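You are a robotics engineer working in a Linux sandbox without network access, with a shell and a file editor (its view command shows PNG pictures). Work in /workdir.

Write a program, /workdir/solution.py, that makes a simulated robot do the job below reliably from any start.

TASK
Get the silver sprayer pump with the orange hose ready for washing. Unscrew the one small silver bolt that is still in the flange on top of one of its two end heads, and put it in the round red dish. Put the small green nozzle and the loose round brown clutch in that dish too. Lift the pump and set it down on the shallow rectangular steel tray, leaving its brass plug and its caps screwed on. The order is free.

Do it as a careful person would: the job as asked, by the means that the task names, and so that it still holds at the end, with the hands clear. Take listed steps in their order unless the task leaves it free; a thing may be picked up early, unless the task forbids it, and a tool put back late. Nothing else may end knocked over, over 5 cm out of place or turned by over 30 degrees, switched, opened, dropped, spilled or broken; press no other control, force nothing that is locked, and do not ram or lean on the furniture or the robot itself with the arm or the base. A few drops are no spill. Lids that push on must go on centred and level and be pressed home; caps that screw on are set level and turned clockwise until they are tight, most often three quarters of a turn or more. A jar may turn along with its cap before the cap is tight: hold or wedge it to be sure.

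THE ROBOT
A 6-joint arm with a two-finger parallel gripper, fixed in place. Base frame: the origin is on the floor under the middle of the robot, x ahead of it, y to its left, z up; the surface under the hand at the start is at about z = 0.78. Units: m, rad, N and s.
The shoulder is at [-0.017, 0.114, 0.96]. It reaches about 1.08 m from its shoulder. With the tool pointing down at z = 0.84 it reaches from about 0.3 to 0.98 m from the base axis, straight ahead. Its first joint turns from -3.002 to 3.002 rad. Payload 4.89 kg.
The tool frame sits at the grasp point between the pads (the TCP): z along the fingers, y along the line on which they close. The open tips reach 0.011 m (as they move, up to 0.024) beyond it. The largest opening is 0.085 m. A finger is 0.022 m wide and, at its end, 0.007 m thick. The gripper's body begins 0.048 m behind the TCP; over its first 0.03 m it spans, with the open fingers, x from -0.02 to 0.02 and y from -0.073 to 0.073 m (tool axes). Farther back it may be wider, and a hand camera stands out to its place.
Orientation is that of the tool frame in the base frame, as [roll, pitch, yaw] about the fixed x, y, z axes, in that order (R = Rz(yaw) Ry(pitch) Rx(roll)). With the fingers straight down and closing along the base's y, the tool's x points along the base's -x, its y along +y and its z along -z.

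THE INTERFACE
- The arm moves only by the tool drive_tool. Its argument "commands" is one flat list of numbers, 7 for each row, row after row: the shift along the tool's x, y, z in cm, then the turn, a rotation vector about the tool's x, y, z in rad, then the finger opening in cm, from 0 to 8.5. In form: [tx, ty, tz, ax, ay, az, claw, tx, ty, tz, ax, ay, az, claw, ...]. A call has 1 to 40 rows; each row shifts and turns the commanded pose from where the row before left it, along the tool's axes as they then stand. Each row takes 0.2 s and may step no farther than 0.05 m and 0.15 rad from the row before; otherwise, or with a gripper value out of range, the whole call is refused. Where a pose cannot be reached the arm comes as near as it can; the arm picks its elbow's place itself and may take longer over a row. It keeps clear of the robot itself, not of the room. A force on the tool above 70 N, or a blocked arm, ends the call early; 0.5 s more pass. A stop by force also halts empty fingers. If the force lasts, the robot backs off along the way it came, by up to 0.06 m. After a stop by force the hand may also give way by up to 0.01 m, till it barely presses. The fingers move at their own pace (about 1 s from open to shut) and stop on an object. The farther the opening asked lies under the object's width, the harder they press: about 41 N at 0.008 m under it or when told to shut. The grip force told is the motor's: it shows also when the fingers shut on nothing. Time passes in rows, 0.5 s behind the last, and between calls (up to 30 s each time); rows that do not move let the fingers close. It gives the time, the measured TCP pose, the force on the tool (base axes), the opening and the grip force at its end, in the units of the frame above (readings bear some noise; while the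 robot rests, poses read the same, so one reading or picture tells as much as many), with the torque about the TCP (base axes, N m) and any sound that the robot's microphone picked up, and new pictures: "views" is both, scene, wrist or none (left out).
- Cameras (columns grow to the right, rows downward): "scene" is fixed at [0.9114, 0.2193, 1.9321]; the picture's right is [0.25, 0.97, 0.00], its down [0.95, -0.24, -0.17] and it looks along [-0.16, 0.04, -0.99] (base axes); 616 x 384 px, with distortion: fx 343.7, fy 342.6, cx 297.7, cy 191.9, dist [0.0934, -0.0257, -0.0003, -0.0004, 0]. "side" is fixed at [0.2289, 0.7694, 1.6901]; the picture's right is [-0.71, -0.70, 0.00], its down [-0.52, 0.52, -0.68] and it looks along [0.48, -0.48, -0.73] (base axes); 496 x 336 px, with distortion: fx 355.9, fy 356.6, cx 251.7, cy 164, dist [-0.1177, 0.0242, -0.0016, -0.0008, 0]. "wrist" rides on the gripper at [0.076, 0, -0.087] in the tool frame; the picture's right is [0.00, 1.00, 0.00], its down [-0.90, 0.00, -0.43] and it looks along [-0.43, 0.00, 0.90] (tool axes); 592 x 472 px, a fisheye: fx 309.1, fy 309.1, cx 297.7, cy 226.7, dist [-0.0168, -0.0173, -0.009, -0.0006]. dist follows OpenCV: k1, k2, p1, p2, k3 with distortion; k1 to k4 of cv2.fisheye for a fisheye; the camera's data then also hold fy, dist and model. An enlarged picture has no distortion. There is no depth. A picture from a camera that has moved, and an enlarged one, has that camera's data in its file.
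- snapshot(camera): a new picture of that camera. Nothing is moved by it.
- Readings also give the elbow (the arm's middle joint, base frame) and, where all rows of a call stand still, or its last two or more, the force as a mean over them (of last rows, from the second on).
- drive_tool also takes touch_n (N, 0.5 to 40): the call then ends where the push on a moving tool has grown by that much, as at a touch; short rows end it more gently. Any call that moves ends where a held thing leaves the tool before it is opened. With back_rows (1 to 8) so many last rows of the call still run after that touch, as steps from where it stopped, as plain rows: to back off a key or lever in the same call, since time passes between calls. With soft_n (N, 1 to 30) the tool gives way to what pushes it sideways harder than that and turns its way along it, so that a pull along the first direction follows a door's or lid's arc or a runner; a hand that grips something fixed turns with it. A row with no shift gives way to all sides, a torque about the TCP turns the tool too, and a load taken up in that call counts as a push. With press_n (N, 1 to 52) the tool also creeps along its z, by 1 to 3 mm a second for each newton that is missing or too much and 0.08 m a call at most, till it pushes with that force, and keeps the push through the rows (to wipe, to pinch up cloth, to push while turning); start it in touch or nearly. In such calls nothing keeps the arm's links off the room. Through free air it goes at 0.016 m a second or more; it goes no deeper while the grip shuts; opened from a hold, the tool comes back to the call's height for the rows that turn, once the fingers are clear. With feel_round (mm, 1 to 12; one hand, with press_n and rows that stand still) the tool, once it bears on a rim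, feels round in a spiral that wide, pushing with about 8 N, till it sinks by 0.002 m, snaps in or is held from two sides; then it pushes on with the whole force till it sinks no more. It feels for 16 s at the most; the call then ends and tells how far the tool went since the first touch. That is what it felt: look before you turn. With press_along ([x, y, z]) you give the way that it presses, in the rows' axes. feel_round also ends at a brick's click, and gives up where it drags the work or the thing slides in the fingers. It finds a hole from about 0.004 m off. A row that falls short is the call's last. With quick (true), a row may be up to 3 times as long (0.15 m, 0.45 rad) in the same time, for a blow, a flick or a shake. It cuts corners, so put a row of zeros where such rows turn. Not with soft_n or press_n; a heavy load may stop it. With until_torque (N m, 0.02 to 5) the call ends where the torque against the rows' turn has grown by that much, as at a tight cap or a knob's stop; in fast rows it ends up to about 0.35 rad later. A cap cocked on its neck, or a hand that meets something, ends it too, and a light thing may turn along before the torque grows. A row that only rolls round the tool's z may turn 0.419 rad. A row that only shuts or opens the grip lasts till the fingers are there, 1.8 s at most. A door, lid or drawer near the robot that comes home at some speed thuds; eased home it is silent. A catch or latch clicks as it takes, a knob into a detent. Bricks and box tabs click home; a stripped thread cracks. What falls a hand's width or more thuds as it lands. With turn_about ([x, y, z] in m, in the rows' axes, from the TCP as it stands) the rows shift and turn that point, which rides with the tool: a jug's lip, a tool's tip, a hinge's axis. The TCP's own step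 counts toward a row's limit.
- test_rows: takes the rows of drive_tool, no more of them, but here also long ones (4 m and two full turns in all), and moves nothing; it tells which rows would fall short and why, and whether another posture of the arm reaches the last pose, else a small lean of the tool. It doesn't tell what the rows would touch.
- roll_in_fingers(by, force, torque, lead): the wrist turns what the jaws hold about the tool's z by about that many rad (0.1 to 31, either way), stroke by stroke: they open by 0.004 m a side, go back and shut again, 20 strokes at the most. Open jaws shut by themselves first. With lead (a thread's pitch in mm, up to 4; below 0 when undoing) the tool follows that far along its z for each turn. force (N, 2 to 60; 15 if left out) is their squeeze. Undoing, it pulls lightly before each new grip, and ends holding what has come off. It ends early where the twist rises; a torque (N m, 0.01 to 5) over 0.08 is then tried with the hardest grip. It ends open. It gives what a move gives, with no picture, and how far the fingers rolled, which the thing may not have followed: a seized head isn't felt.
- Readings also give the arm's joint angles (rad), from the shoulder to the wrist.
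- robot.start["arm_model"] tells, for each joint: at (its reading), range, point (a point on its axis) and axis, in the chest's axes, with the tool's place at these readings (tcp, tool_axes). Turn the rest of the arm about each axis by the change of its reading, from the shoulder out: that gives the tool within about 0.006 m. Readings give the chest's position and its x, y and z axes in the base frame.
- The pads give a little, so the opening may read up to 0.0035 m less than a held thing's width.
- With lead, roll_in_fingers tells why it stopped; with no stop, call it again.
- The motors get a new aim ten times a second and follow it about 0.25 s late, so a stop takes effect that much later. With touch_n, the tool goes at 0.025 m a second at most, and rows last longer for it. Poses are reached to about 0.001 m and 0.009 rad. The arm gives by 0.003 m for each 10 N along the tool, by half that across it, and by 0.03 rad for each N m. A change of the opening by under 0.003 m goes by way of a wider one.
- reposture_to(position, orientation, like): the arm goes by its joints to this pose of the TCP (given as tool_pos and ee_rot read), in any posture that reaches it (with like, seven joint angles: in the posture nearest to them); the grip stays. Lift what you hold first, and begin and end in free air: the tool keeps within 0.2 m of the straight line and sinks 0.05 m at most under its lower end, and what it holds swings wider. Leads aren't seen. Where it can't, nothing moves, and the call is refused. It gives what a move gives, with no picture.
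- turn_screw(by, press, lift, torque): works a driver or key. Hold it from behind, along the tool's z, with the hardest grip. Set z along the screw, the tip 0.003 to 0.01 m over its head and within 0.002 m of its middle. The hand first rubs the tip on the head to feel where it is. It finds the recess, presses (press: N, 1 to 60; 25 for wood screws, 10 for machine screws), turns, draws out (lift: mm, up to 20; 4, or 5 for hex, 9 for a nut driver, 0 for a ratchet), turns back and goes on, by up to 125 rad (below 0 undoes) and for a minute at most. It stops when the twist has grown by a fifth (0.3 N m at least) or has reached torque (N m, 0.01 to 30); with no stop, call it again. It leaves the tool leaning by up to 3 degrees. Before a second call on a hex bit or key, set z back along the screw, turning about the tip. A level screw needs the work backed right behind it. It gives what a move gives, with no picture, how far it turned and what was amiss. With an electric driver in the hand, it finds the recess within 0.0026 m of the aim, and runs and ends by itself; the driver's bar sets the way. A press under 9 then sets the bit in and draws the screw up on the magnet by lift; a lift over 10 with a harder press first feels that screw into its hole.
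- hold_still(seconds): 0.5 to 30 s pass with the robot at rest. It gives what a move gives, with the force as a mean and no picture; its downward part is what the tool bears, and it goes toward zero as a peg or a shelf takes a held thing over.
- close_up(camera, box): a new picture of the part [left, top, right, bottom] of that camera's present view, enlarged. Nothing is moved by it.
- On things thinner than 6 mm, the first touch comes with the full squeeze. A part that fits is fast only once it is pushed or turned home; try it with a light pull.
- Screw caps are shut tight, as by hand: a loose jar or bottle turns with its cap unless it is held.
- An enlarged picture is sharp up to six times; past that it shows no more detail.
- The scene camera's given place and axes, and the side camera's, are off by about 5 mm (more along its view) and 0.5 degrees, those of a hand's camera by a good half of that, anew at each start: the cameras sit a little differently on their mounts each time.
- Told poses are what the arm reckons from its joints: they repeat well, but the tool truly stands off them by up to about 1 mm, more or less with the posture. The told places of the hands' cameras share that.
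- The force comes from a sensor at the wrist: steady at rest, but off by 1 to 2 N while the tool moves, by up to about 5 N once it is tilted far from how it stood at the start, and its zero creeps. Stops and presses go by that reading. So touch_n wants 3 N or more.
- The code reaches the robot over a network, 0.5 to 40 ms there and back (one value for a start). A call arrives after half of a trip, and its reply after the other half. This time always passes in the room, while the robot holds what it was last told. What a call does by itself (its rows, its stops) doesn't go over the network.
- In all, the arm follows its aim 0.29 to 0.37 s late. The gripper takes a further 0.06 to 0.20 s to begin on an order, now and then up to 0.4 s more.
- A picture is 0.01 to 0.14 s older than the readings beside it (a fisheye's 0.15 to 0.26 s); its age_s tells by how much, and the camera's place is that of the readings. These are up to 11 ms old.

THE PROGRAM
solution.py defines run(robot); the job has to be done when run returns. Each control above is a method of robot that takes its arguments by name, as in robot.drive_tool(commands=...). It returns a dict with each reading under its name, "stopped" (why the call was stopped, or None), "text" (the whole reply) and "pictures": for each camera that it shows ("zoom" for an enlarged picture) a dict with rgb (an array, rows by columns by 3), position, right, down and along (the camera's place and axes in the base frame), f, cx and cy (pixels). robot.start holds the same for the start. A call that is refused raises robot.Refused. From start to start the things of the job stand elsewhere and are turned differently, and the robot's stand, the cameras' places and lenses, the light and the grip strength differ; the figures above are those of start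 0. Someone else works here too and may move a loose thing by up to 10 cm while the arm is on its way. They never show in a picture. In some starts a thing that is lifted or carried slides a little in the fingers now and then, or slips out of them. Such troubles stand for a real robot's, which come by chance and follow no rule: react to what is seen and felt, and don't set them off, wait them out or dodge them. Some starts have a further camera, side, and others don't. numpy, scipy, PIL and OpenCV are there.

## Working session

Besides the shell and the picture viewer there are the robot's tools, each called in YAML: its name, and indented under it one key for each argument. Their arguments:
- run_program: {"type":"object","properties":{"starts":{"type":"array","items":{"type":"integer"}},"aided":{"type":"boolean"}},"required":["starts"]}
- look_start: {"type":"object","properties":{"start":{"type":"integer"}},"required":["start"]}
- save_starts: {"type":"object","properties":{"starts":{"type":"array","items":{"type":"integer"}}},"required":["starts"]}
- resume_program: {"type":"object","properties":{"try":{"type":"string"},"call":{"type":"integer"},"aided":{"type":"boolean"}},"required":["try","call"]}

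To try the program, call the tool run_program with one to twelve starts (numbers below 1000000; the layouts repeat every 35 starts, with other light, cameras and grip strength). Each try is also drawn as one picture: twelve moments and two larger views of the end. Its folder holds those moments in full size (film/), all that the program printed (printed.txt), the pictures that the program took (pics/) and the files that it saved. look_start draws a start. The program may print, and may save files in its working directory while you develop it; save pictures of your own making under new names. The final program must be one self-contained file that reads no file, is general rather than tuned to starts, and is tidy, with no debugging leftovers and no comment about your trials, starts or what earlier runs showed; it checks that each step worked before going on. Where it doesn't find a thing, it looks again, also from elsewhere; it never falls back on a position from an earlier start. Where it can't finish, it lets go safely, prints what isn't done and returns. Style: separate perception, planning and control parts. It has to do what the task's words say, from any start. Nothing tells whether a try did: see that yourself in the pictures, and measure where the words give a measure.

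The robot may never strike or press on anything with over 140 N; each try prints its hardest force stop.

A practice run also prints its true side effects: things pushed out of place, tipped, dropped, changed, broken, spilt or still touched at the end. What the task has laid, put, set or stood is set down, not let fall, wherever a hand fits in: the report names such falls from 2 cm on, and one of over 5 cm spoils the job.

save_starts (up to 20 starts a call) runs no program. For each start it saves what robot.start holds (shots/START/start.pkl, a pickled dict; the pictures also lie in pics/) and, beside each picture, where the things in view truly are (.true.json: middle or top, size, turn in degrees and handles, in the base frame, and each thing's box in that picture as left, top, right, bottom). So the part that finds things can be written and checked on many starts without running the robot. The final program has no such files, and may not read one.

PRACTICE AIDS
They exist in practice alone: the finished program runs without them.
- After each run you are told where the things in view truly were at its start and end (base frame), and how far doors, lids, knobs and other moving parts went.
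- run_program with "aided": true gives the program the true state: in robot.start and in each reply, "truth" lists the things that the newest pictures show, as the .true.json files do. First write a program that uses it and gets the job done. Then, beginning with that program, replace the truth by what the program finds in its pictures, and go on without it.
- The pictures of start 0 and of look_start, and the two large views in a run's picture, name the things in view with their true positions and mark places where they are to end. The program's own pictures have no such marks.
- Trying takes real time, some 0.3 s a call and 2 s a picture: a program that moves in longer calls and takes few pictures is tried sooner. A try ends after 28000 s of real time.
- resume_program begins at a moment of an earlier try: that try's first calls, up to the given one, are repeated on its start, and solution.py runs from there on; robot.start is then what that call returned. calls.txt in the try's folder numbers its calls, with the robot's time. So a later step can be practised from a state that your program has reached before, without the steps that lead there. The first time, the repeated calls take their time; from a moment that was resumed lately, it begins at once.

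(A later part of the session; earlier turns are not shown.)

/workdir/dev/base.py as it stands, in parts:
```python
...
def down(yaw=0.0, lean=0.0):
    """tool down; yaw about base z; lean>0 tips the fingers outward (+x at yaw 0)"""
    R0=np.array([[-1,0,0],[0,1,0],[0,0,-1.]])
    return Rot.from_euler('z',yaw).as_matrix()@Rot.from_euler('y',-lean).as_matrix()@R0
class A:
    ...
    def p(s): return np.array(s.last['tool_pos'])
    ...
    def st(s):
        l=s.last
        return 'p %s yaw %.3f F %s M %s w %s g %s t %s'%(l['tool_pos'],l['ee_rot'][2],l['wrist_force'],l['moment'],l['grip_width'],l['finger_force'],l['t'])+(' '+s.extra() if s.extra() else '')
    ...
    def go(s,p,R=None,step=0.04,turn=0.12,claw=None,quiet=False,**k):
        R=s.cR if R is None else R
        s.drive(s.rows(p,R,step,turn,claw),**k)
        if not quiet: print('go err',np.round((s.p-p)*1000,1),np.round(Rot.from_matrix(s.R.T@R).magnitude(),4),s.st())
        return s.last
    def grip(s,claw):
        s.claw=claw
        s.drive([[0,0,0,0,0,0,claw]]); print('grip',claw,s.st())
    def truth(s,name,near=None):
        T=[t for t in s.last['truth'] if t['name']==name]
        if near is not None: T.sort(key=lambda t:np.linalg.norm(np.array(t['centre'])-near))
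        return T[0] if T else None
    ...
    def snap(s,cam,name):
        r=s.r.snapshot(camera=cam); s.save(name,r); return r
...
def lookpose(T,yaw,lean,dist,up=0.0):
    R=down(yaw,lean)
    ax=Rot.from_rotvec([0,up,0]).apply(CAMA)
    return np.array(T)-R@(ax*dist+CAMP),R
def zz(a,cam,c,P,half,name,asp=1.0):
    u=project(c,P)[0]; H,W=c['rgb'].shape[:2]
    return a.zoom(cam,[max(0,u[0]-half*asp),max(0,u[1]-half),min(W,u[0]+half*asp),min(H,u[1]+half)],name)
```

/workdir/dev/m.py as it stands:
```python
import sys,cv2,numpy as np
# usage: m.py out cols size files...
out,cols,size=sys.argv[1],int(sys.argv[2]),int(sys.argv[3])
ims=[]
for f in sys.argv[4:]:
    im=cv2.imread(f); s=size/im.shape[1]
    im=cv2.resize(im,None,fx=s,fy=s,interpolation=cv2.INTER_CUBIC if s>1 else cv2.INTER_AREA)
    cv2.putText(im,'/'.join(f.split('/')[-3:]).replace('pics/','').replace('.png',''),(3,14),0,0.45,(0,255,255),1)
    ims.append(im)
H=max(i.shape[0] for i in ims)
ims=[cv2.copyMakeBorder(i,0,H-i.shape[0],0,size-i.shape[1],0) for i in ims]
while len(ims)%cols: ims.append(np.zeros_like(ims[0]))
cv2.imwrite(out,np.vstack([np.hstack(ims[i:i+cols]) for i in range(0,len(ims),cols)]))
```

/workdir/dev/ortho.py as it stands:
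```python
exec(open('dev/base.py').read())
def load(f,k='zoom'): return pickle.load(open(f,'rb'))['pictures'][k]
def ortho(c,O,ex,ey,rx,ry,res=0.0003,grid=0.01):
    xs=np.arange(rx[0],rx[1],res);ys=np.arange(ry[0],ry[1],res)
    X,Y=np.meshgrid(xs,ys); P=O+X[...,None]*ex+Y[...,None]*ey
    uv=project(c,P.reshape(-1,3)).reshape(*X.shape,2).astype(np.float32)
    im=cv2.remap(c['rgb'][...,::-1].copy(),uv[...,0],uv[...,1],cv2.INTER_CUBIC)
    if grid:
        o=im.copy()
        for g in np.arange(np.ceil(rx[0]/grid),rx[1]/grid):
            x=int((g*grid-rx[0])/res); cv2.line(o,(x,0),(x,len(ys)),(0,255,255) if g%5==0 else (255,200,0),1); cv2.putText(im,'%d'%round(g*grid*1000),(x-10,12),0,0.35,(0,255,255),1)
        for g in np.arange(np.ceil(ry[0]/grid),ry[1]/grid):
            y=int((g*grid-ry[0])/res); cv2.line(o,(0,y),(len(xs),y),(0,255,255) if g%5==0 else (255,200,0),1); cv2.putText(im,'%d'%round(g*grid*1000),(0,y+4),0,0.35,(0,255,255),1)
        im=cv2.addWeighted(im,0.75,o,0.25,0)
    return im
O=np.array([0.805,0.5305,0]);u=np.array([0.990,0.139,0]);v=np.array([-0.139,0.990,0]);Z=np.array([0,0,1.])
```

```bash
cd /workdir; for r in 005 006 007 008 009; do echo == $r; head -c 1500 runs/${r}_start0/printed.txt | cut -c1-260; done
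```

```text
== 005
[{'name': 'red tank lid', 'centre': [0.989, 0.058, 0.794], 'size': [0.16, 0.158, 0.028], 'yaw': 54.0, 'tilt': 0, 'foot_top_z': [0.78, 0.808]}, {'name': 'sprayer pump', 'centre': [0.77, 0.525, 0.825], 'size': [0.294, 0.178, 0.09], 'yaw': -82.0, 'tilt': 0, 'foot
go [0.55 0.38 0.9 ] err mm [0.1 0.1 0.3] rot err 0.0022 F [0.1, 0.3, 0.5] w 0.0853 t 2.2
grip 8.5 0.0853 0.0 [-0.6, 0.1, -0.2]
go [0.56 0.4  0.81] err mm [-0.4  0.7 -0.3] rot err 0.0033 F [-0.6, -0.1, -0.2] w 0.0853 t 4.4
STOP stopped in row 22: the force on the tool changed by as much as was asked; the commanded pose now lies on the row's line, as far along as the tool got
  probe 8.5 [0.5606 0.4006 0.7908] [-0.7, 0.1, 0.4] 0.0853 9.4
t: 9.4
tool_pos: [0.5606, 0.4006, 0.7908]
ee_rot: [-3.141, 0.0, -3.141]
wrist_force: [-0.7, 0.1, 0.4]
moment: [0.01, -0.1, 0.0]
grip_width: 0.0853
finger_force: 0.3
joint angles: [0.464, 0.618, 0.0, 1.724, 2.342, 1.571, 0.464]
elbow: [0.2771, 0.1169, 1.3059]
joints allow a turn about the tool's z of: [2.443, -3.491]
chest position: [-0.0, 0.0002, 0.9601]
chest axes: [[1.0, 0.0, 0.0], [0.0, 1.0, 0.0], [0.0, 0.0, 1.0]]
stopped in row 22: the force on the tool changed by as much as was asked; the commanded pose now lies on the row's line, as far along as the tool got
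go [0.56 0.4  0.82] err mm [-1.  -0.1 -0.4] rot err 0.0008 F [-0.4, 0.4, -0.1] w 0.0853 t 10.3
grip 7 0.0703 0.1 [-0.5, 0.0, -0.4]
go [0.56 0.4  0
== 006
go err [-0.2 -0.4  0.1] 0.0047 p [0.843, 0.4127, 0.9501] yaw 2.758 F [0.1, 1.4, 0.5] M [-0.23, 0.0, 0.0] w 0.0181 g 0.1 t 3.1
go err [ 0.  -0.3  0.4] 0.0047 p [0.8432, 0.4128, 0.9004] yaw 2.758 F [-0.3, 0.3, -0.2] M [-0.04, -0.05, 0.01] w 0.0181 g 0.1 t 4.3
   {'name': 'head bolt', 'centre': [0.843, 0.413, 0.853], 'size': [0.012, 0.01, 0.017], 'yaw': -82.0, 'tilt': 0, 'foot_top_z': [0.844, 0.861]} {'name': 'sprayer pump', 'centre': [0.77, 0.525, 0.825], 'size': [0.294, 0.178, 0.09], 'yaw': -82.0, 'tilt': 0, 'foot
go err [ 0.  -0.3 -0.5] 0.0041 p [0.8432, 0.4128, 0.8807] yaw 2.758 F [-0.9, -0.7, 0.2] M [0.1, -0.13, 0.01] w 0.0181 g 0.1 t 6.5
   {'name': 'head bolt', 'centre': [0.843, 0.413, 0.853], 'size': [0.012, 0.01, 0.017], 'yaw': -82.0, 'tilt': 0, 'foot_top_z': [0.844, 0.861]} {'name': 'sprayer pump', 'centre': [0.77, 0.525, 0.825], 'size': [0.294, 0.178, 0.09], 'yaw': -82.0, 'tilt': 0, 'foot
p [0.8434, 0.4133, 0.8809] yaw -2.527 F [-0.1, 0.3, -0.2] M [-0.04, -0.01, 0.01] w 0.016 g 0.1 t 22.1 fingers rolled: -0.995 | strokes: 2
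   {'name': 'head bolt', 'centre': [0.843, 0.413, 0.853], 'size': [0.012, 0.01, 0.017], 'yaw': -27.0, 'tilt': 0, 'foot_top_z': [0.844, 0.862]} {'name': 'sprayer pump', 'centre': [0.77, 0.525, 0.825], 'size': [0.294, 0.178, 0.09], 'yaw': -82.0, 'tilt': 0, 'foot
== 007
go err [ 0.3 -0.7  0.1] 0.0057 p [0.8472, 0.4109, 0.9501] yaw 2.756 F [0.0, 0.6, 0.6] M [-0.09, 0.0, 0.0] w 0.0172 g 0.1 t 3.2
go err [ 0.1 -0.6  0.4] 0.0042 p [0.847, 0.411, 0.9004] yaw 2.757 F [-0.4, 0.7, -0.5] M [-0.09, -0.05, 0.0] w 0.0172 g 0.1 t 4.4
   bolt [0.843, 0.413, 0.853] -82.0 0 [0.844, 0.861] pump [0.77, 0.525, 0.825] -82.0 0
go err [-0.1 -0.6 -0.1] 0.0048 p [0.8468, 0.411, 0.8811] yaw 2.757 F [-0.8, 0.0, 0.2] M [0.01, -0.11, 0.01] w 0.0172 g 0.1 t 6.6
   bolt [0.843, 0.413, 0.853] -82.0 0 [0.844, 0.861] pump [0.77, 0.525, 0.825] -82.0 0
0 w 0.0101 g 19.5 F [-0.6, 1.1, -0.2] | w 0.0101 F [-1.0, 2.2, 0.4] M -0.05 | F [-1.1, -0.2, -2.6] dz 0.0 | bolt [0.843, 0.413, 0.853] -82.0 0 [0.844, 0.862] pump [0.77, 0.525, 0.825] -82.0 0 12.7 
1 w 0.0101 g 19.2 F [-0.1, 0.1, 0.2] | w 0.0101 F [-1.8, 1.9, 0.1] M -0.04 | F [1.1, 4.2, -2.0] dz 0.0 | bolt [0.843, 0.413, 0.853] -82.0 0 [0.844, 0.862] pump [0.77, 0.525, 0.825] -82.0 0 22.3 
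2 w 0.0101 g 19.5 F [-0.4, -1.6, -0.3] | w 0.0101 F [-0.9, 2.6, -0.5] M -0.05 | F [-2.5, 3.4, -2.0] dz 0.0 | bolt [0.843, 0.413, 0.853] -82.0 0 [0.844, 0.862] pump [0.77, 0.525, 0.825] -82.0 0 32.1 
3 w 0.0101 g 19.6 F [0.5, -1.9, 0.6] | w 0.0101 F [-1.7, 2.1, 0.2] M -0.06 | F [-2.0, 3.0, -1.5] dz 0.0 | bolt [0.843, 0.413, 0.853] -82.0 0 [0.844, 0.862] pump [0.77, 0.525, 0.825] -82.0 0 41.8 
4 w 0.0101 g 19.3 F [-0.2, -0.4, 0.0] | w 0.0101 F [-0.1, 4.3, -0.3] M -0.04 | F [-1.4, 2.9, -1.7] dz 0.0 | bolt [0.843, 0.413, 0.853] -82.0 0 [0.844, 0.
== 008
go err [-0.1 -0.2 -0.1] 0.0041 p [0.8449, 0.4122, 0.9499] yaw 2.758 F [-0.5, 0.8, 0.6] M [-0.14, -0.08, 0.0] w 0.0172 g 0.1 t 3.1
go err [-0.  -0.2  0. ] 0.0041 p [0.845, 0.4122, 0.9] yaw 2.758 F [-0.4, 0.4, -0.4] M [-0.06, -0.06, 0.01] w 0.0172 g 0.1 t 4.3
   bolt [0.843, 0.413, 0.853] -82.0 0 [0.844, 0.861] pump [0.77, 0.525, 0.825] -82.0 0
go err [-0.1 -0.2  0. ] 0.0041 p [0.8449, 0.4122, 0.8812] yaw 2.758 F [-0.7, -0.7, 0.2] M [0.1, -0.1, 0.01] w 0.0172 g 0.1 t 6.5
   bolt [0.843, 0.413, 0.853] -82.0 0 [0.844, 0.861] pump [0.77, 0.525, 0.825] -82.0 0
closed p [0.845, 0.4123, 0.8813] yaw 2.758 F [-0.5, 0.3, 0.1] M [0.05, -0.12, 0.01] w 0.0101 g 40.8 t 7.9
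   p [0.8452, 0.4125, 0.8813] yaw 2.881 F [-0.2, 0.9, -0.3] M [0.01, -0.12, -0.27] w 0.0105 g 40.7 t 9.3 bolt [0.843, 0.413, 0.853] -79.0 0 [0.844, 0.862] 
   p [0.8452, 0.4126, 0.8814] yaw 3.014 F [-0.8, 0.9, 0.9] M [-0.08, -0.13, -0.19] w 0.0105 g 41.3 t 10.6 bolt [0.843, 0.413, 0.853] -72.0 0 [0.844, 0.862] 
   p [0.8452, 0.413, 0.8814] yaw -3.136 F [-0.2, 0.5, -0.2] M [-0.02, -0.03, -0.16] w 0.0105 g 40.8 t 11.9 bolt [0.843, 0.413, 0.853] -64.0 0 [0.844, 0.862] 
   p [0.8451, 0.4135, 0.8814] yaw -3.000 F [-0.5, 0.8, 0.2] M [-0.03, -0.03, -0.03] w 0.0105 g 40.4 t 13.2 bolt [0.843, 0.413, 0.853] -56.0 0 [0.844, 0.862] 
   p [0.845, 0.4137, 0.8815] yaw -2.875 F [0.4, 0.8, -0.1] M [0.07, 0.1, -0.02] w 0.0101 g 41.1 t 14.6 bolt [0.843, 0.413, 0.853] -47.0 0 [0.844, 0.862] 
   p [0.845, 0.414, 0.8815] yaw -2.740 F [-0.7, 0.
== 009
go err [ 0.  -0.4 -0.1] 0.0042 p [0.846, 0.4116, 0.9499] yaw 2.759 F [0.4, 0.6, 0.2] M [-0.1, 0.06, 0.0] w 0.0172 g 0.1 t 3.4
go err [-0.2 -0.2  0. ] 0.0042 p [0.8458, 0.4118, 0.9] yaw 2.759 F [-0.2, 0.0, 0.0] M [0.0, -0.04, 0.0] w 0.0172 g 0.1 t 4.5
   bolt [0.843, 0.413, 0.853] -82.0 0 [0.844, 0.861] pump [0.77, 0.525, 0.825] -82.0 0
go err [-0.1 -0.2  0.1] 0.0055 p [0.8459, 0.4118, 0.8813] yaw 2.759 F [-0.6, 0.1, 0.2] M [-0.02, -0.09, 0.01] w 0.0172 g 0.1 t 6.7
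   bolt [0.843, 0.413, 0.853] -82.0 0 [0.844, 0.861] pump [0.77, 0.525, 0.825] -82.0 0
0 p [0.8455, 0.415, 0.8817] yaw -2.482 F [0.1, -0.8, -2.8] M [0.14, -0.05, 0.0] w 0.0101 g 40.5 t 9.7 bolt [0.843, 0.413, 0.853] -24.0 0 [0.844, 0.862] pump [0.77, 0.525, 0.825] -82.0 0
1 p [0.8455, 0.415, 0.8816] yaw -2.482 F [-1.2, 1.3, -2.9] M [0.01, 0.01, -0.01] w 0.0101 g 41.3 t 14.7 bolt [0.843, 0.413, 0.853] 36.0 0 [0.844, 0.862] pump [0.77, 0.525, 0.825] -82.0 0
2 p [0.8455, 0.415, 0.8822] yaw -2.482 F [-2.0, 2.3, -2.5] M [-0.05, -0.09, -0.02] w 0.0101 g 40.9 t 19.6 bolt [0.843, 0.413, 0.853] 97.0 0 [0.845, 0.862] pump [0.77, 0.525, 0.825] -82.0 0
3 p [0.8455, 0.4148, 0.8826] yaw -2.480 F [-0.5, 0.0, -3.0] M [0.09, 0.04, 0.01] w 0.0101 g 40.9 t 24.9 bolt [0.843, 0.413, 0.853] 157.0 0 [0.845, 0.862] pump [0.77, 0.525, 0.825] -82.0 0
4 p [0.8455, 0.4147, 0.8826] yaw -2.482 F [-0.2, 0.1, -2.4] M [0.1, 0.08, 0.0] w 0.0101 g 40.3 t 30.0 bolt [0.843, 0.413, 0.854] -143.0 0 [0.845, 0.862] pump [0.77, 0.525, 0.825] -82.0 0
5 p [0.
```

```bash
cd /workdir; cat > dev/e12.py <<'EOF'
Z=np.array([0,0,1.])
def run(robot):
    a=A(robot)
    pc=np.array(a.truth('sprayer pump')['centre'])
    O=np.array([0.805,0.5305+round((pc[1]-0.525)/0.05)*0.05,0]);u=np.array([0.990,0.139,0]);v=np.array([-0.139,0.990,0])
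    B=O+u*0.0215-v*0.1216
    def tr():
        b=a.truth('head bolt',B+Z*0.85);p=a.truth('sprayer pump')
        return 'bolt %s %s %s pump %s %s'%(b['centre'],b['yaw'],b['tilt'],p['centre'][:2],p['yaw'])
    def look(n):
        r=a.snap('wrist','s'); a.last=dict(a.last,truth=r['truth'])
        print('  ',tr())
    off=0.003
    def pose(th,z):
        R=down(0.14+th); return B+Z*z-R[:,0]*off,R
    h=np.pi/6
    a.go(*pose(-h,0.95),claw=1.7,quiet=True)
    a.go(*pose(-h,0.90),quiet=True); look(0)
    z=0.8808
    a.go(*pose(-h,z),step=0.003,quiet=True)
    def call(rows,**k):
        a.last=robot.drive_tool(commands=[float(x) for r in rows for x in r],turn_about=[off,0,0],**k)
        if a.last['stopped']: print(a.last['stopped'])
    S=lambda c,n=1:[[0,0,0,0,0,0,c]]*n
    call(S(0)+S(0,3)); print(a.st()[:125],tr())
    for i in range(12):
        call([[0,0,0,0,0,-np.pi/36,0]]+S(0,3)); l=a.last
        print(i,l['ee_rot'][2],l['wrist_force'],l['moment'][2],l['grip_width'],l['finger_force'],tr())
    call(S(1.6)+[[0,0,0,0,0,np.pi/9,1.6]]*3)
    a.last=robot.roll_in_fingers(by=-0.5,force=60,torque=1.0); print(a.st(),tr())
    a.last=robot.roll_in_fingers(by=-0.5,force=60,torque=1.0,lead=-1); print(a.st(),tr())
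EOF
cat dev/base.py dev/e12.py > solution.py
```

```text
(no output)
```

run_program:
  starts: [9]
  aided: true

```text
start 9: the program ran to its end; ended at 38 s after 20 calls; force stops 0; side effects: none; picture: runs/016_start9/film.png
truly, at the start (base frame, m): green nozzle middle [0.644, 0.36, 0.784], turned -158.0 degrees; red tank lid middle [1.044, 0.045, 0.794], turned 83.0 degrees; sprayer pump middle [0.77, 0.475, 0.825], turned -82.0 degrees; steel parts tray middle [0.45, 0.23, 0.791], turned -90.0 degrees; loose clutch middle [0.646, 0.32, 0.785], turned -90.0 degrees; small screwdriver middle [0.595, 0.049, 0.786], turned 162.0 degrees; blue rag middle [0.72, 0.067, 0.793]; 4.5 mm T-handle hex key middle [0.666, -0.032, 0.785], turned -80.0 degrees; long T-spanner middle [0.702, -0.014, 0.796], turned 16.0 degrees; 10 mm spanner middle [0.729, 0.332, 0.783], turned -92.0 degrees; 3 mm T-handle hex key middle [0.714, -0.048, 0.787], turned -117.0 degrees; grease cup middle [0.775, 0.381, 0.833], turned 98.0 degrees; 4 mm T-handle hex key middle [0.794, -0.009, 0.785], turned -86.0 degrees; steel pin middle [0.8, 0.034, 0.789], turned -172.0 degrees; clutch drum middle [0.693, 0.464, 0.825], turned to 0.0 degrees (shut 0.0, open 360.0); 3 mm T-handle hex key middle [0.822, -0.03, 0.787], turned -98.0 degrees
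truly, at the end (base frame, m): green nozzle middle [0.644, 0.36, 0.784], turned -158.0 degrees; red tank lid middle [1.044, 0.045, 0.794], turned 83.0 degrees; sprayer pump middle [0.77, 0.475, 0.825], turned -82.0 degrees; steel parts tray middle [0.45, 0.23, 0.791], turned -90.0 degrees; loose clutch middle [0.646, 0.32, 0.785], turned -90.0 degrees; head bolt middle [0.844, 0.363, 0.853], turned -82.0 degrees; grease cup middle [0.776, 0.381, 0.833], turned 98.0 degrees; drain plug middle [0.822, 0.483, 0.865], turned -82.0 degrees; oil cap middle [0.856, 0.488, 0.829], turned -82.0 degrees; 10 mm spanner middle [0.729, 0.332, 0.783], turned -92.0 degrees; chain sprocket middle [0.81, 0.518, 0.782], turned -90.0 degrees; clutch drum middle [0.693, 0.464, 0.825], turned to -0.0 degrees (shut 0.0, open 360.0); stop wire middle [1.027, 0.282, 0.785]; grease cup middle [0.749, 0.567, 0.833], turned 98.0 degrees; primer bulb middle [1.07, 0.299, 0.873], slid to -0.0 (shut 0.0, open 0.006); air filter cover middle [0.811, 0.578, 0.791], turned -100.0 degrees
truly, parts that move: clutch drum turns from 0 (shut) to 360 (open) degrees: 0 at the start, 0 to 0 on the way, -0 at the end; primer bulb slides from 0 (shut) to 6 (open) mm: -0 at the start, -0 to -0 on the way, -0 at the end; choke lever turns from 0 (shut) to 60 (open) degrees: 0 at the start, 0 to 0 on the way, 0 at the end; starter handle slides from 0 (shut) to 450 (open) mm: -0 at the start, -0 to -0 on the way, -0 at the end
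   bolt [0.843, 0.363, 0.853] -82.0 0 pump [0.77, 0.475] -82.0
p [0.8456, 0.3619, 0.8814] yaw 2.759 F [0.4, -0.9, 0.8] M [-0.12, 0.05, 0.02] w 0.01 g 20.0 t 7.6 bolt [0.843, 0.363, 0.853] -82.0 0 pump [0.77, 0.475] -82.0
0 2.841 [0.6, 0.7, -0.1] -0.08 0.0104 20.1 bolt [0.843, 0.363, 0.853] -82.0 0 pump [0.77, 0.475] -82.0
1 2.927 [1.0, 1.7, 0.1] -0.13 0.0108 20.1 bolt [0.843, 0.363, 0.853] -81.0 0 pump [0.77, 0.475] -82.0
2 3.016 [0.9, 1.1, -0.3] -0.11 0.0112 20.1 bolt [0.843, 0.363, 0.853] -81.0 0 pump [0.77, 0.475] -82.0
3 3.101 [1.0, -0.3, -0.2] -0.11 0.0112 19.9 bolt [0.843, 0.363, 0.853] -81.0 0 pump [0.77, 0.475] -82.0
4 -3.089 [0.5, 1.0, 0.2] -0.08 0.0116 20.0 bolt [0.843, 0.363, 0.853] -82.0 0 pump [0.77, 0.475] -82.0
5 -3.006 [0.0, -0.3, 0.0] -0.06 0.0116 19.4 bolt [0.843, 0.363, 0.853] -82.0 0 pump [0.77, 0.475] -82.0
6 -2.916 [0.6, -2.6, 0.0] -0.03 0.0116 20.1 bolt [0.843, 0.363, 0.853] -82.0 0 pump [0.77, 0.475] -82.0
7 -2.831 [0.7, -2.7, 0.4] 0.0 0.0112 19.6 bolt [0.843, 0.363, 0.853] -82.0 0 pump [0.77, 0.475] -82.0
8 -2.74 [-0.2, -2.4, 0.6] 0.03 0.0112 20.0 bolt [0.843, 0.363, 0.853] -82.0 0 pump [0.77, 0.475] -82.0
9 -2.648 [0.8, -2.5, 0.0] 0.04 0.0108 19.4 bolt [0.843, 0.363, 0.853] -82.0 0 pump [0.77, 0.475] -82.0
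10 -2.558 [0.3, -1.4, 0.0] 0.12 0.0104 19.8 bolt [0.843, 0.363, 0.853] -82.0 0 pump [0.77, 0.475] -82.0
11 -2.478 [1.4, -2.6, -0.5] -0.03 0.01 19.4 bolt [0.843, 0.363, 0.853] -82.0 0 pump [0.77, 0.475] -82.0
p [0.8455, 0.3624, 0.8812] yaw -3.025 F [0.8, 0.0, -0.2] M [-0.01, 0.12, 0.01] w 0.0164 g 0.1 t 32.1 fingers rolled: -0.506 | strokes: 1 bolt [0.843, 0.363, 0.853] -82.0 0 pump [0.77, 0.475] -82.0
p [0.8453, 0.3629, 0.8814] yaw -2.524 F [0.2, -0.1, -0.8] M [0.01, 0.03, 0.0] w 0.0185 g 0.0 t 37.6 fingers rolled: -0.506 | strokes: 1 bolt [0.844, 0.363, 0.853] -82.0 0 pump [0.77, 0.475] -82.0
```

```bash
cd /workdir; cat > dev/e13.py <<'EOF'
Z=np.array([0,0,1.])
def run(robot):
    a=A(robot)
    pc=np.array(a.truth('sprayer pump')['centre']); dy=round((pc[1]-0.525)/0.05)*0.05
    O=np.array([0.805,0.5305+dy,0]);u=np.array([0.990,0.139,0]);v=np.array([-0.139,0.990,0])
    def tr():
        p=a.truth('sprayer pump')
        return 'pump %s %s %s %s'%(p['centre'],p['yaw'],p['tilt'],p['foot_top_z'])
    def view(T,yaw,lean,d,half,name):
        p,R=lookpose(T,yaw,lean,d,0.25)
        a.go([a.cp[0],a.cp[1],max(a.cp[2],0.98)],quiet=True); a.go([p[0],p[1],0.98],R,quiet=True); a.go(p,R,quiet=True)
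        r=a.snap('wrist',name); zz(a,'wrist',r['pictures']['wrist'],T,half,name+'z')
        for t in r['truth']:
            if 'spanner' in t['name']: print(t)
    view([0.544,0.56+dy,0.786],0,0,0.22,150,'ts')
    view([0.729,0.382+dy,0.783],0,0,0.22,130,'sp')
    G=O-u*0.023; R=down(0.14)
    def hold():
        a.last=robot.hold_still(seconds=1.0); print('hold',a.st()[:120],tr())
    a.go([a.cp[0],a.cp[1],0.95],quiet=True)
    a.go(G+Z*0.93,R,claw=8.5,quiet=True)
    a.go(G+Z*0.88,R,quiet=True)
    a.go(G+Z*0.86,R,step=0.002,quiet=True); r=a.snap('wrist','s')
    a.grip(0); hold()
    for i in range(4):
        a.go(a.cp+Z*0.004,R,step=0.002,quiet=True); hold()
    a.go(a.cp+Z*0.02,R,step=0.005,quiet=True); hold()
    a.last=robot.hold_still(seconds=10.0);hold()
EOF
cat dev/base.py dev/e13.py > solution.py
```

```text
(no output)
```

run_program:
  starts: [9]
  aided: true

```text
start 9: the program ran to its end; ended at 45 s after 29 calls; force stops 0; side effects: pump is still touched; picture: runs/017_start9/film.png
truly, at the start (base frame, m): green nozzle middle [0.644, 0.36, 0.784], turned -158.0 degrees; red tank lid middle [1.044, 0.045, 0.794], turned 83.0 degrees; sprayer pump middle [0.77, 0.475, 0.825], turned -82.0 degrees; steel parts tray middle [0.45, 0.23, 0.791], turned -90.0 degrees; loose clutch middle [0.646, 0.32, 0.785], turned -90.0 degrees; small screwdriver middle [0.595, 0.049, 0.786], turned 162.0 degrees; blue rag middle [0.72, 0.067, 0.793]; 4.5 mm T-handle hex key middle [0.666, -0.032, 0.785], turned -80.0 degrees; long T-spanner middle [0.702, -0.014, 0.796], turned 16.0 degrees; 10 mm spanner middle [0.729, 0.332, 0.783], turned -92.0 degrees; 3 mm T-handle hex key middle [0.714, -0.048, 0.787], turned -117.0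 degrees; grease cup middle [0.775, 0.381, 0.833], turned 98.0 degrees; 4 mm T-handle hex key middle [0.794, -0.009, 0.785], turned -86.0 degrees; steel pin middle [0.8, 0.034, 0.789], turned -172.0 degrees; clutch drum middle [0.693, 0.464, 0.825], turned to 0.0 degrees (shut 0.0, open 360.0); 3 mm T-handle hex key middle [0.822, -0.03, 0.787], turned -98.0 degrees
truly, at the end (base frame, m): green nozzle middle [0.644, 0.36, 0.784], turned -158.0 degrees; red tank lid middle [1.044, 0.045, 0.794], turned 83.0 degrees; sprayer pump middle [0.77, 0.478, 0.859], turned -82.0 degrees; steel parts tray middle [0.45, 0.23, 0.791], turned -90.0 degrees; loose clutch middle [0.646, 0.32, 0.785], turned -90.0 degrees; drain plug middle [0.822, 0.485, 0.9], turned -82.0 degrees; oil cap middle [0.856, 0.49, 0.864], turned -82.0 degrees; clutch drum middle [0.693, 0.467, 0.859], turned to -0.0 degrees (shut 0.0, open 360.0); grease cup middle [0.775, 0.383, 0.867], turned 98.0 degrees; grease cup middle [0.749, 0.57, 0.867], turned 98.0 degrees; chain sprocket middle [0.81, 0.518, 0.782], turned -90.0 degrees; air filter cover middle [0.811, 0.578, 0.791], turned -100.0 degrees; valve cover middle [0.693, 0.593, 0.787], turned -70.0 degrees; 10 mm spanner middle [0.729, 0.332, 0.783], turned -92.0 degrees; clutch rotor middle [0.661, 0.635, 0.846], turned to 0.0 degrees (shut 0.0, open 360.0); black-hooded engine middle [0.679, 0.686, 0.87], turned -90.0 degrees
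truly, parts that move: clutch drum turns from 0 (shut) to 360 (open) degrees: 0 at the start, 0 to 0 on the way, -0 at the end; clutch rotor turns from 0 (shut) to 360 (open) degrees: 0 at the start, 0 to 0 on the way, 0 at the end; clutch rotor turns from 0 (shut) to 360 (open) degrees: -0 at the start, -0 to -0 on the way, -0 at the end; primer bulb slides from 0 (shut) to 6 (open) mm: -0 at the start, -0 to -0 on the way, -0 at the end; clutch rotor turns from 0 (shut) to 360 (open) degrees: 0 at the start, 0 to 0 on the way, 0 at the end
{'name': 'short T-spanner', 'centre': [0.544, 0.51, 0.786], 'size': [0.153, 0.124, 0.017], 'yaw': 18.0, 'tilt': 2, 'foot_top_z': [0.775, 0.797]}
{'name': '10 mm spanner', 'centre': [0.729, 0.332, 0.783], 'size': [0.148, 0.023, 0.006], 'yaw': -92.0, 'tilt': 0, 'foot_top_z': [0.78, 0.786]}
grip 0 p [0.7822, 0.476, 0.8619] yaw -3.002 F [-1.4, -5.0, 2.0] M [-0.03, 0.0, 0.04] w 0.0792 g 20.2 t 16.8
hold p [0.7822, 0.476, 0.8619] yaw -3.002 F [-1.4, -4.7, 1.7] M [-0.06, -0.03, 0.05] w 0.0792 g 19.9 t 18.3 pump [0.77, 0.475, 0.825] -82.0 0 [0.78, 0.87]
hold p [0.7822, 0.476, 0.8619] yaw -3.002 F [-0.3, -4.0, -3.2] M [-0.05, -0.02, 0.05] w 0.0792 g 19.5 t 21.1 pump [0.77, 0.475, 0.825] -82.0 0 [0.78, 0.87]
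hold p [0.7821, 0.4762, 0.8619] yaw -3.004 F [1.7, -3.2, -10.1] M [0.04, 0.01, 0.0] w 0.0792 g 19.8 t 23.8 pump [0.769, 0.475, 0.825] -82.0 0 [0.78, 0.87]
hold p [0.7829, 0.4782, 0.8643] yaw -3.002 F [0.5, -0.1, -22.8] M [0.06, 0.03, 0.0] w 0.0792 g 19.6 t 26.6 pump [0.77, 0.477, 0.827] -82.0 0 [0.782, 0.873]
hold p [0.7821, 0.4783, 0.8764] yaw -3.002 F [1.0, 0.6, -22.3] M [-0.03, 0.09, 0.01] w 0.0792 g 19.1 t 30.2 pump [0.77, 0.477, 0.84] -82.0 0 [0.794, 0.885]
hold p [0.7819, 0.4786, 0.8961] yaw -3.002 F [0.5, 0.6, -22.7] M [-0.01, 0.03, -0.01] w 0.0792 g 19.6 t 33.3 pump [0.769, 0.478, 0.859] -82.0 0 [0.814, 0.905]
hold p [0.782, 0.4786, 0.8961] yaw -3.002 F [0.7, 0.5, -22.6] M [-0.01, 0.07, -0.01] w 0.0792 g 19.8 t 45.3 pump [0.77, 0.478, 0.859] -82.0 0 [0.813, 0.905]
```

```bash
cd /workdir; ls runs/017_start9/pics | head -30; python3 dev/m.py v/a.png 2 700 $(ls runs/017_start9/pics/*zoom.png)
```

```text
000_scene.json
000_scene.png
000_side.json
000_side.png
000_wrist.json
000_wrist.png
004_wrist.json
004_wrist.png
005_zoom.json
005_zoom.png
010_wrist.json
010_wrist.png
011_zoom.json
011_zoom.png
017_wrist.json
017_wrist.png
```

View /workdir/v/a.png

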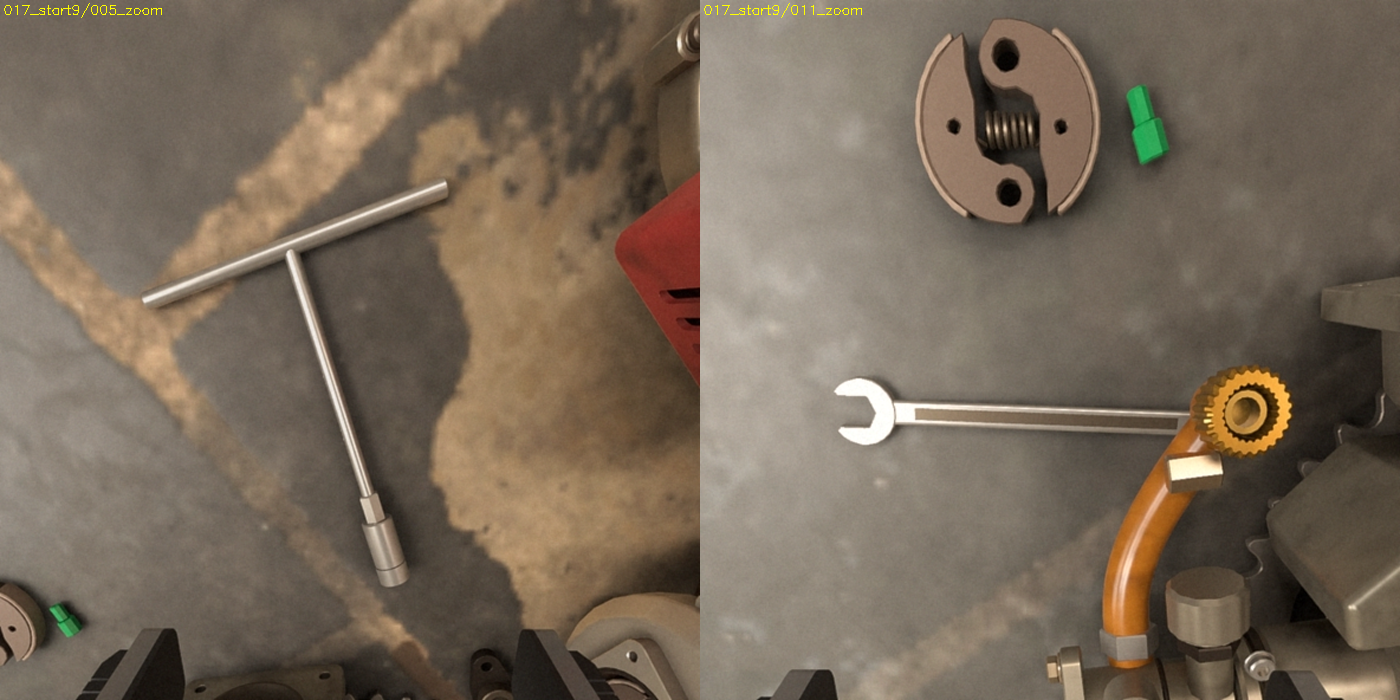

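```bash
cd /workdir; cat > /tmp/o.py <<'EOF'
exec(open('dev/ortho.py').read())
c=load('runs/017_start9/spz.pkl')
im=ortho(c,np.array([0.729,0.332,0.785]),np.array([0,1,0.]),np.array([1,0,0.]),(-0.085,0.085),(-0.025,0.025),0.00012,0.005)
im2=ortho(c,np.array([0.727,0.27,0.7855]),np.array([0,1,0.]),np.array([1,0,0.]),(-0.02,0.03),(-0.015,0.015),0.00005,0.001*5)
im2=cv2.copyMakeBorder(im2,0,0,0,im.shape[1]-im2.shape[1],0)
cv2.imwrite('v/a.png',np.vstack([im,im2]))
EOF
python3 /tmp/o.py
```

```text
(no output)
```

View /workdir/v/a.png

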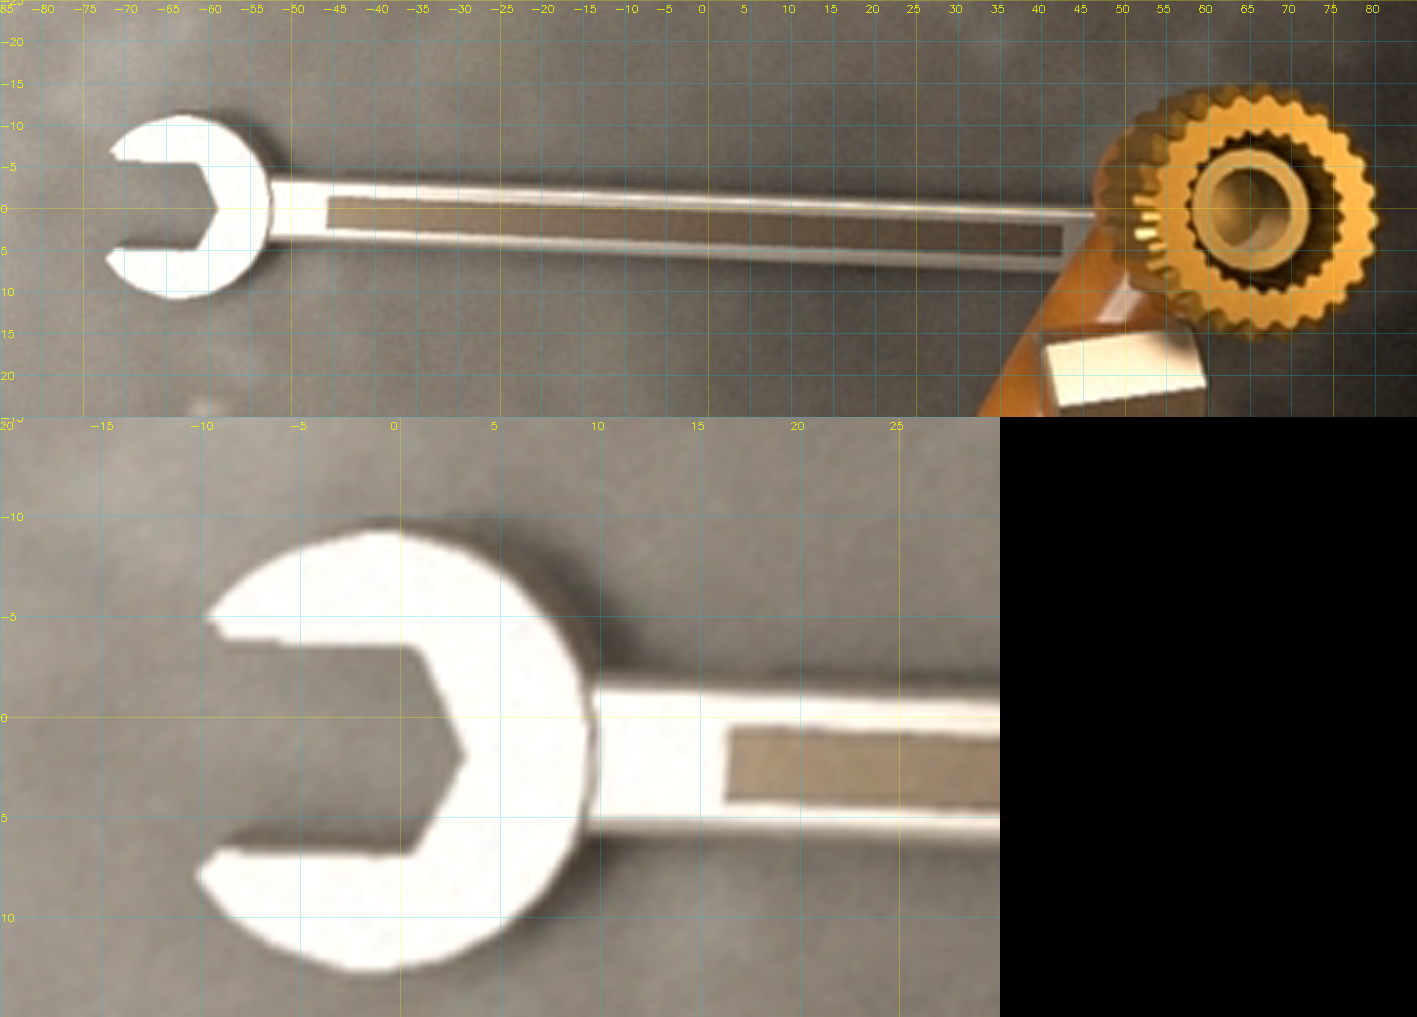

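```bash
cd /workdir; cat > dev/e14.py <<'EOF'
Z=np.array([0,0,1.])
def run(robot):
    a=A(robot)
    pc=np.array(a.truth('sprayer pump')['centre']); dy=round((pc[1]-0.525)/0.05)*0.05
    O=np.array([0.805,0.5305+dy,0]);u=np.array([0.990,0.139,0]);v=np.array([-0.139,0.990,0])
    B=O+u*0.0215-v*0.1216
    def tr():
        s=''
        for n in ['head bolt','sprayer pump','10 mm spanner']:
            p=a.truth(n,B+Z*0.85)
            if p: s+=' %s %s %s %s'%(n[:4],p['centre'],p['yaw'],p['tilt'])
        return s
    def look(T,half,name):
        r=a.snap('wrist',name); zz(a,'wrist',r['pictures']['wrist'],T,half,name+'z'); a.last=dict(a.last,truth=r['truth'])
    e=np.array([np.cos(np.radians(88)),np.sin(np.radians(88)),0])
    C=np.array([0.729,0.382+dy,0]); H=C-e*0.063; L=0.058
    G=H+e*L; R=down(np.radians(88))
    a.go(G+Z*0.95,R,claw=2.2,quiet=True); a.go(G+Z*0.84,R,quiet=True); look(H+Z*0.785,70,'a')
    a.go(G+Z*0.8055,R,step=0.005); a.grip(0); look(H+Z*0.785,70,'b')
    a.go(a.cp+Z*0.006,step=0.002,quiet=True); a.go(a.cp-e*0.06,step=0.01,quiet=True); print(a.st()[:120],tr())
    a.go(a.cp+Z*0.03+[0.03,0,0],step=0.01,quiet=True)
    a.go(a.cp,down(0),quiet=True); R=down(0.14-np.pi/2); a.go(a.cp,R,quiet=True)
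    z=0.8055+0.0757
    a.go(B-v*(L+0.03)+Z*z,R,step=0.015); look(B-v*0.015+Z*0.86,90,'c'); print(tr())
    a.go(B-v*(L+0.016)+Z*z,R,step=0.005); look(B-v*0.005+Z*0.86,70,'d'); print(tr())
    a.go(B-v*(L-0.002)+Z*z,R,step=0.001,touch_n=4); look(B+Z*0.86,70,'e'); print(tr())
    piv=a.cR.T@(B+Z*z-a.cp); print(piv)
    for i in range(8):
        a.last=robot.drive_tool(commands=[0,0,0,0,0,-0.045,0]*2+[0]*14,turn_about=[float(x) for x in piv]); print(a.st()[:125],tr())
    look(B+Z*0.86,70,'f')
EOF
cat dev/base.py dev/e14.py > solution.py
```

```text
(no output)
```

run_program:
  starts: [9]
  aided: true

```text
start 9: the program ran to its end; ended at 38 s after 32 calls; force stops 0; side effects: spanner was pushed out of place; spanner is still touched; picture: runs/018_start9/film.png
truly, at the start (base frame, m): green nozzle middle [0.644, 0.36, 0.784], turned -158.0 degrees; red tank lid middle [1.044, 0.045, 0.794], turned 83.0 degrees; sprayer pump middle [0.77, 0.475, 0.825], turned -82.0 degrees; steel parts tray middle [0.45, 0.23, 0.791], turned -90.0 degrees; loose clutch middle [0.646, 0.32, 0.785], turned -90.0 degrees; small screwdriver middle [0.595, 0.049, 0.786], turned 162.0 degrees; blue rag middle [0.72, 0.067, 0.793]; 4.5 mm T-handle hex key middle [0.666, -0.032, 0.785], turned -80.0 degrees; long T-spanner middle [0.702, -0.014, 0.796], turned 16.0 degrees; 10 mm spanner middle [0.729, 0.332, 0.783], turned -92.0 degrees; 3 mm T-handle hex key middle [0.714, -0.048, 0.787], turned -117.0 degrees; grease cup middle [0.775, 0.381, 0.833], turned 98.0 degrees; 4 mm T-handle hex key middle [0.794, -0.009, 0.785], turned -86.0 degrees; steel pin middle [0.8, 0.034, 0.789], turned -172.0 degrees; clutch drum middle [0.693, 0.464, 0.825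], turned to 0.0 degrees (shut 0.0, open 360.0); 3 mm T-handle hex key middle [0.822, -0.03, 0.787], turned -98.0 degrees
truly, at the end (base frame, m): green nozzle middle [0.644, 0.36, 0.784], turned -158.0 degrees; red tank lid middle [1.044, 0.045, 0.794], turned 83.0 degrees; sprayer pump middle [0.761, 0.492, 0.825], turned -81.0 degrees; steel parts tray middle [0.45, 0.23, 0.791], turned -90.0 degrees; loose clutch middle [0.646, 0.32, 0.785], turned -90.0 degrees; 10 mm spanner middle [0.89, 0.323, 0.86], turned 139.0 degrees; head bolt middle [0.836, 0.381, 0.853], turned -81.0 degrees; grease cup middle [0.768, 0.398, 0.833], turned 99.0 degrees; stop wire middle [1.027, 0.282, 0.785]; primer bulb middle [1.07, 0.299, 0.873], slid to -0.0 (shut 0.0, open 0.006); drain plug middle [0.813, 0.5, 0.865], turned -81.0 degrees; oil cap middle [0.847, 0.506, 0.829], turned -81.0 degrees; choke lever middle [1.101, 0.343, 0.893], turned to 0.0 degrees (shut 0.0, open 60.0); starter handle middle [1.104, 0.311, 0.929], slid to -0.0 (shut 0.0, open 0.45); chain sprocket middle [0.81, 0.518, 0.782], turned -90.0 degrees; clutch drum middle [0.684, 0.48, 0.825], turned to 0.0 degrees (shut 0.0, open 360.0)
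truly, parts that move: clutch drum turns from 0 (shut) to 360 (open) degrees: 0 at the start, 0 to 0 on the way, 0 at the end; primer bulb slides from 0 (shut) to 6 (open) mm: -0 at the start, -0 to -0 on the way, -0 at the end; choke lever turns from 0 (shut) to 60 (open) degrees: 0 at the start, 0 to 0 on the way, 0 at the end; starter handle slides from 0 (shut) to 450 (open) mm: -0 at the start, -0 to -0 on the way, -0 at the end
.363, 0.853] -82.0 0 spra [0.77, 0.475, 0.825] -82.0 0 10 m [0.726, 0.272, 0.789] -92.0 0
go err [-0.2  0.3  0.2] 0.0024 p [0.8552, 0.2763, 0.8814] yaw 1.712 F [0.4, 0.3, -0.9] M [-0.06, 0.05, 0.01] w 0.0085 g 19.8 t 21.3
 head [0.843, 0.363, 0.853] -82.0 0 spra [0.77, 0.475, 0.825] -82.0 0 10 m [0.856, 0.272, 0.859] 98.0 0
go err [ 1.1 -2.3  0.6] 0.0093 p [0.8546, 0.2875, 0.8818] yaw 1.709 F [3.9, -7.0, 0.6] M [-0.12, 0.01, -0.11] w 0.0085 g 19.5 t 22.6
 head [0.844, 0.365, 0.853] -82.0 0 spra [0.769, 0.476, 0.825] -82.0 0 10 m [0.855, 0.283, 0.859] 98.0 1
go err [ 1.1 -2.7  0.6] 0.0059 p [0.8521, 0.305, 0.8818] yaw 1.708 F [4.2, -5.8, 1.3] M [-0.1, 0.11, -0.09] w 0.0085 g 19.9 t 26.9
 head [0.841, 0.382, 0.853] -79.0 0 spra [0.762, 0.491, 0.825] -79.0 0 10 m [0.852, 0.301, 0.86] 98.0 1
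[5.59837784e-02 2.84289614e-05 1.11029808e-16]
p [0.8576, 0.3072, 0.882] yaw 1.799 F [4.3, -3.0, -0.3] M [-0.11, -0.06, -0.16] w 0.0085 g 19.8 t 28.4  head [0.841, 0.383, 0.853] -79.0 0 spra [0.762, 0.491, 0.825] -79.0 0 10 m [0.858, 0.303, 0.86] 103.0 2
p [0.862, 0.309, 0.882] yaw 1.889 F [4.0, -3.0, -0.1] M [-0.12, -0.15, -0.16] w 0.0085 g 19.7 t 29.8  head [0.84, 0.383, 0.853] -79.0 0 spra [0.762, 0.491, 0.825] -79.0 0 10 m [0.863, 0.305, 0.86] 108.0 2
p [0.8665, 0.3113, 0.8818] yaw 1.975 F [3.0, -1.8, -0.3] M [-0.01, -0.13, -0.13] w 0.0085 g 18.6 t 31.2  head [0.839, 0.383, 0.853] -80.0 0 spra [0.761, 0.491, 0.825] -80.0 0 10 m [0.868, 0.307, 0.859] 113.0 2
p [0.8708, 0.3141, 0.882] yaw 2.072 F [2.4, -1.0, -0.1] M [-0.15, 0.0, -0.03] w 0.0085 g 19.9 t 32.7  head [0.838, 0.382, 0.853] -80.0 0 spra [0.761, 0.492, 0.825] -80.0 0 10 m [0.873, 0.31, 0.86] 118.0 2
p [0.8749, 0.3174, 0.8823] yaw 2.161 F [2.0, 0.2, -0.3] M [-0.07, -0.1, -0.11] w 0.0085 g 20.0 t 34.1  head [0.838, 0.382, 0.853] -80.0 0 spra [0.761, 0.492, 0.825] -80.0 0 10 m [0.878, 0.314, 0.86] 124.0 2
p [0.8795, 0.3201, 0.8819] yaw 2.250 F [3.5, -0.6, 0.1] M [-0.1, -0.09, -0.14] w 0.0085 g 19.4 t 35.5  head [0.838, 0.382, 0.853] -80.0 0 spra [0.761, 0.492, 0.825] -80.0 0 10 m [0.882, 0.317, 0.86] 128.0 2
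p [0.8828, 0.323, 0.8819] yaw 2.339 F [3.9, -2.6, -0.3] M [-0.01, -0.1, -0.11] w 0.0085 g 19.5 t 37.0  head [0.837, 0.382, 0.853] -81.0 0 spra [0.761, 0.492, 0.825] -81.0 0 10 m [0.886, 0.32, 0.86] 134.0 2
p [0.8863, 0.3259, 0.8818] yaw 2.428 F [4.1, -2.4, 0.7] M [-0.01, 0.01, -0.07] w 0.0085 g 20.1 t 38.4  head [0.836, 0.381, 0.853] -81.0 0 spra [0.761, 0.492, 0.825] -81.0 0 10 m [0.89, 0.323, 0.86] 139.0 2
```

```bash
cd /workdir; head -c 1000 runs/018_start9/printed.txt; python3 dev/m.py v/a.png 3 500 $(ls runs/018_start9/pics/*zoom.png)
```

```text
go err [-0.   0.7 -0.1] 0.0054 p [0.7288, 0.3277, 0.8054] yaw -1.606 F [0.0, 0.7, 0.8] M [-0.09, -0.01, 0.01] w 0.022 g 0.0 t 6.6
grip 0 p [0.7287, 0.3277, 0.8054] yaw -1.606 F [-0.4, 0.6, 1.3] M [-0.1, -0.04, 0.01] w 0.0085 g 20.0 t 7.8
p [0.7266, 0.2674, 0.8111] yaw -1.606 F [0.5, 0.3, -0.6] M [-0.05, 0.09, 0.0] w 0.0085 g 20.2 t 11.2  head [0.843, 0.363, 0.853] -82.0 0 spra [0.77, 0.475, 0.825] -82.0 0 10 m [0.726, 0.272, 0.789] -92.0 0
go err [-0.2  0.3  0.2] 0.0024 p [0.8552, 0.2763, 0.8814] yaw 1.712 F [0.4, 0.3, -0.9] M [-0.06, 0.05, 0.01] w 0.0085 g 19.8 t 21.3
 head [0.843, 0.363, 0.853] -82.0 0 spra [0.77, 0.475, 0.825] -82.0 0 10 m [0.856, 0.272, 0.859] 98.0 0
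go err [ 1.1 -2.3  0.6] 0.0093 p [0.8546, 0.2875, 0.8818] yaw 1.709 F [3.9, -7.0, 0.6] M [-0.12, 0.01, -0.11] w 0.0085 g 19.5 t 22.6
 head [0.844, 0.365, 0.853] -82.0 0 spra [0.769, 0.476, 0.825] -82.0 0 10 m [0.855, 0.283, 0.859] 98.0 1
go err [ 1.1 -2.7  0.6] 0.0059 p [0.8521, 0.305, 0.8818] yaw 1.708 F [4.2, -5.8, 1
```

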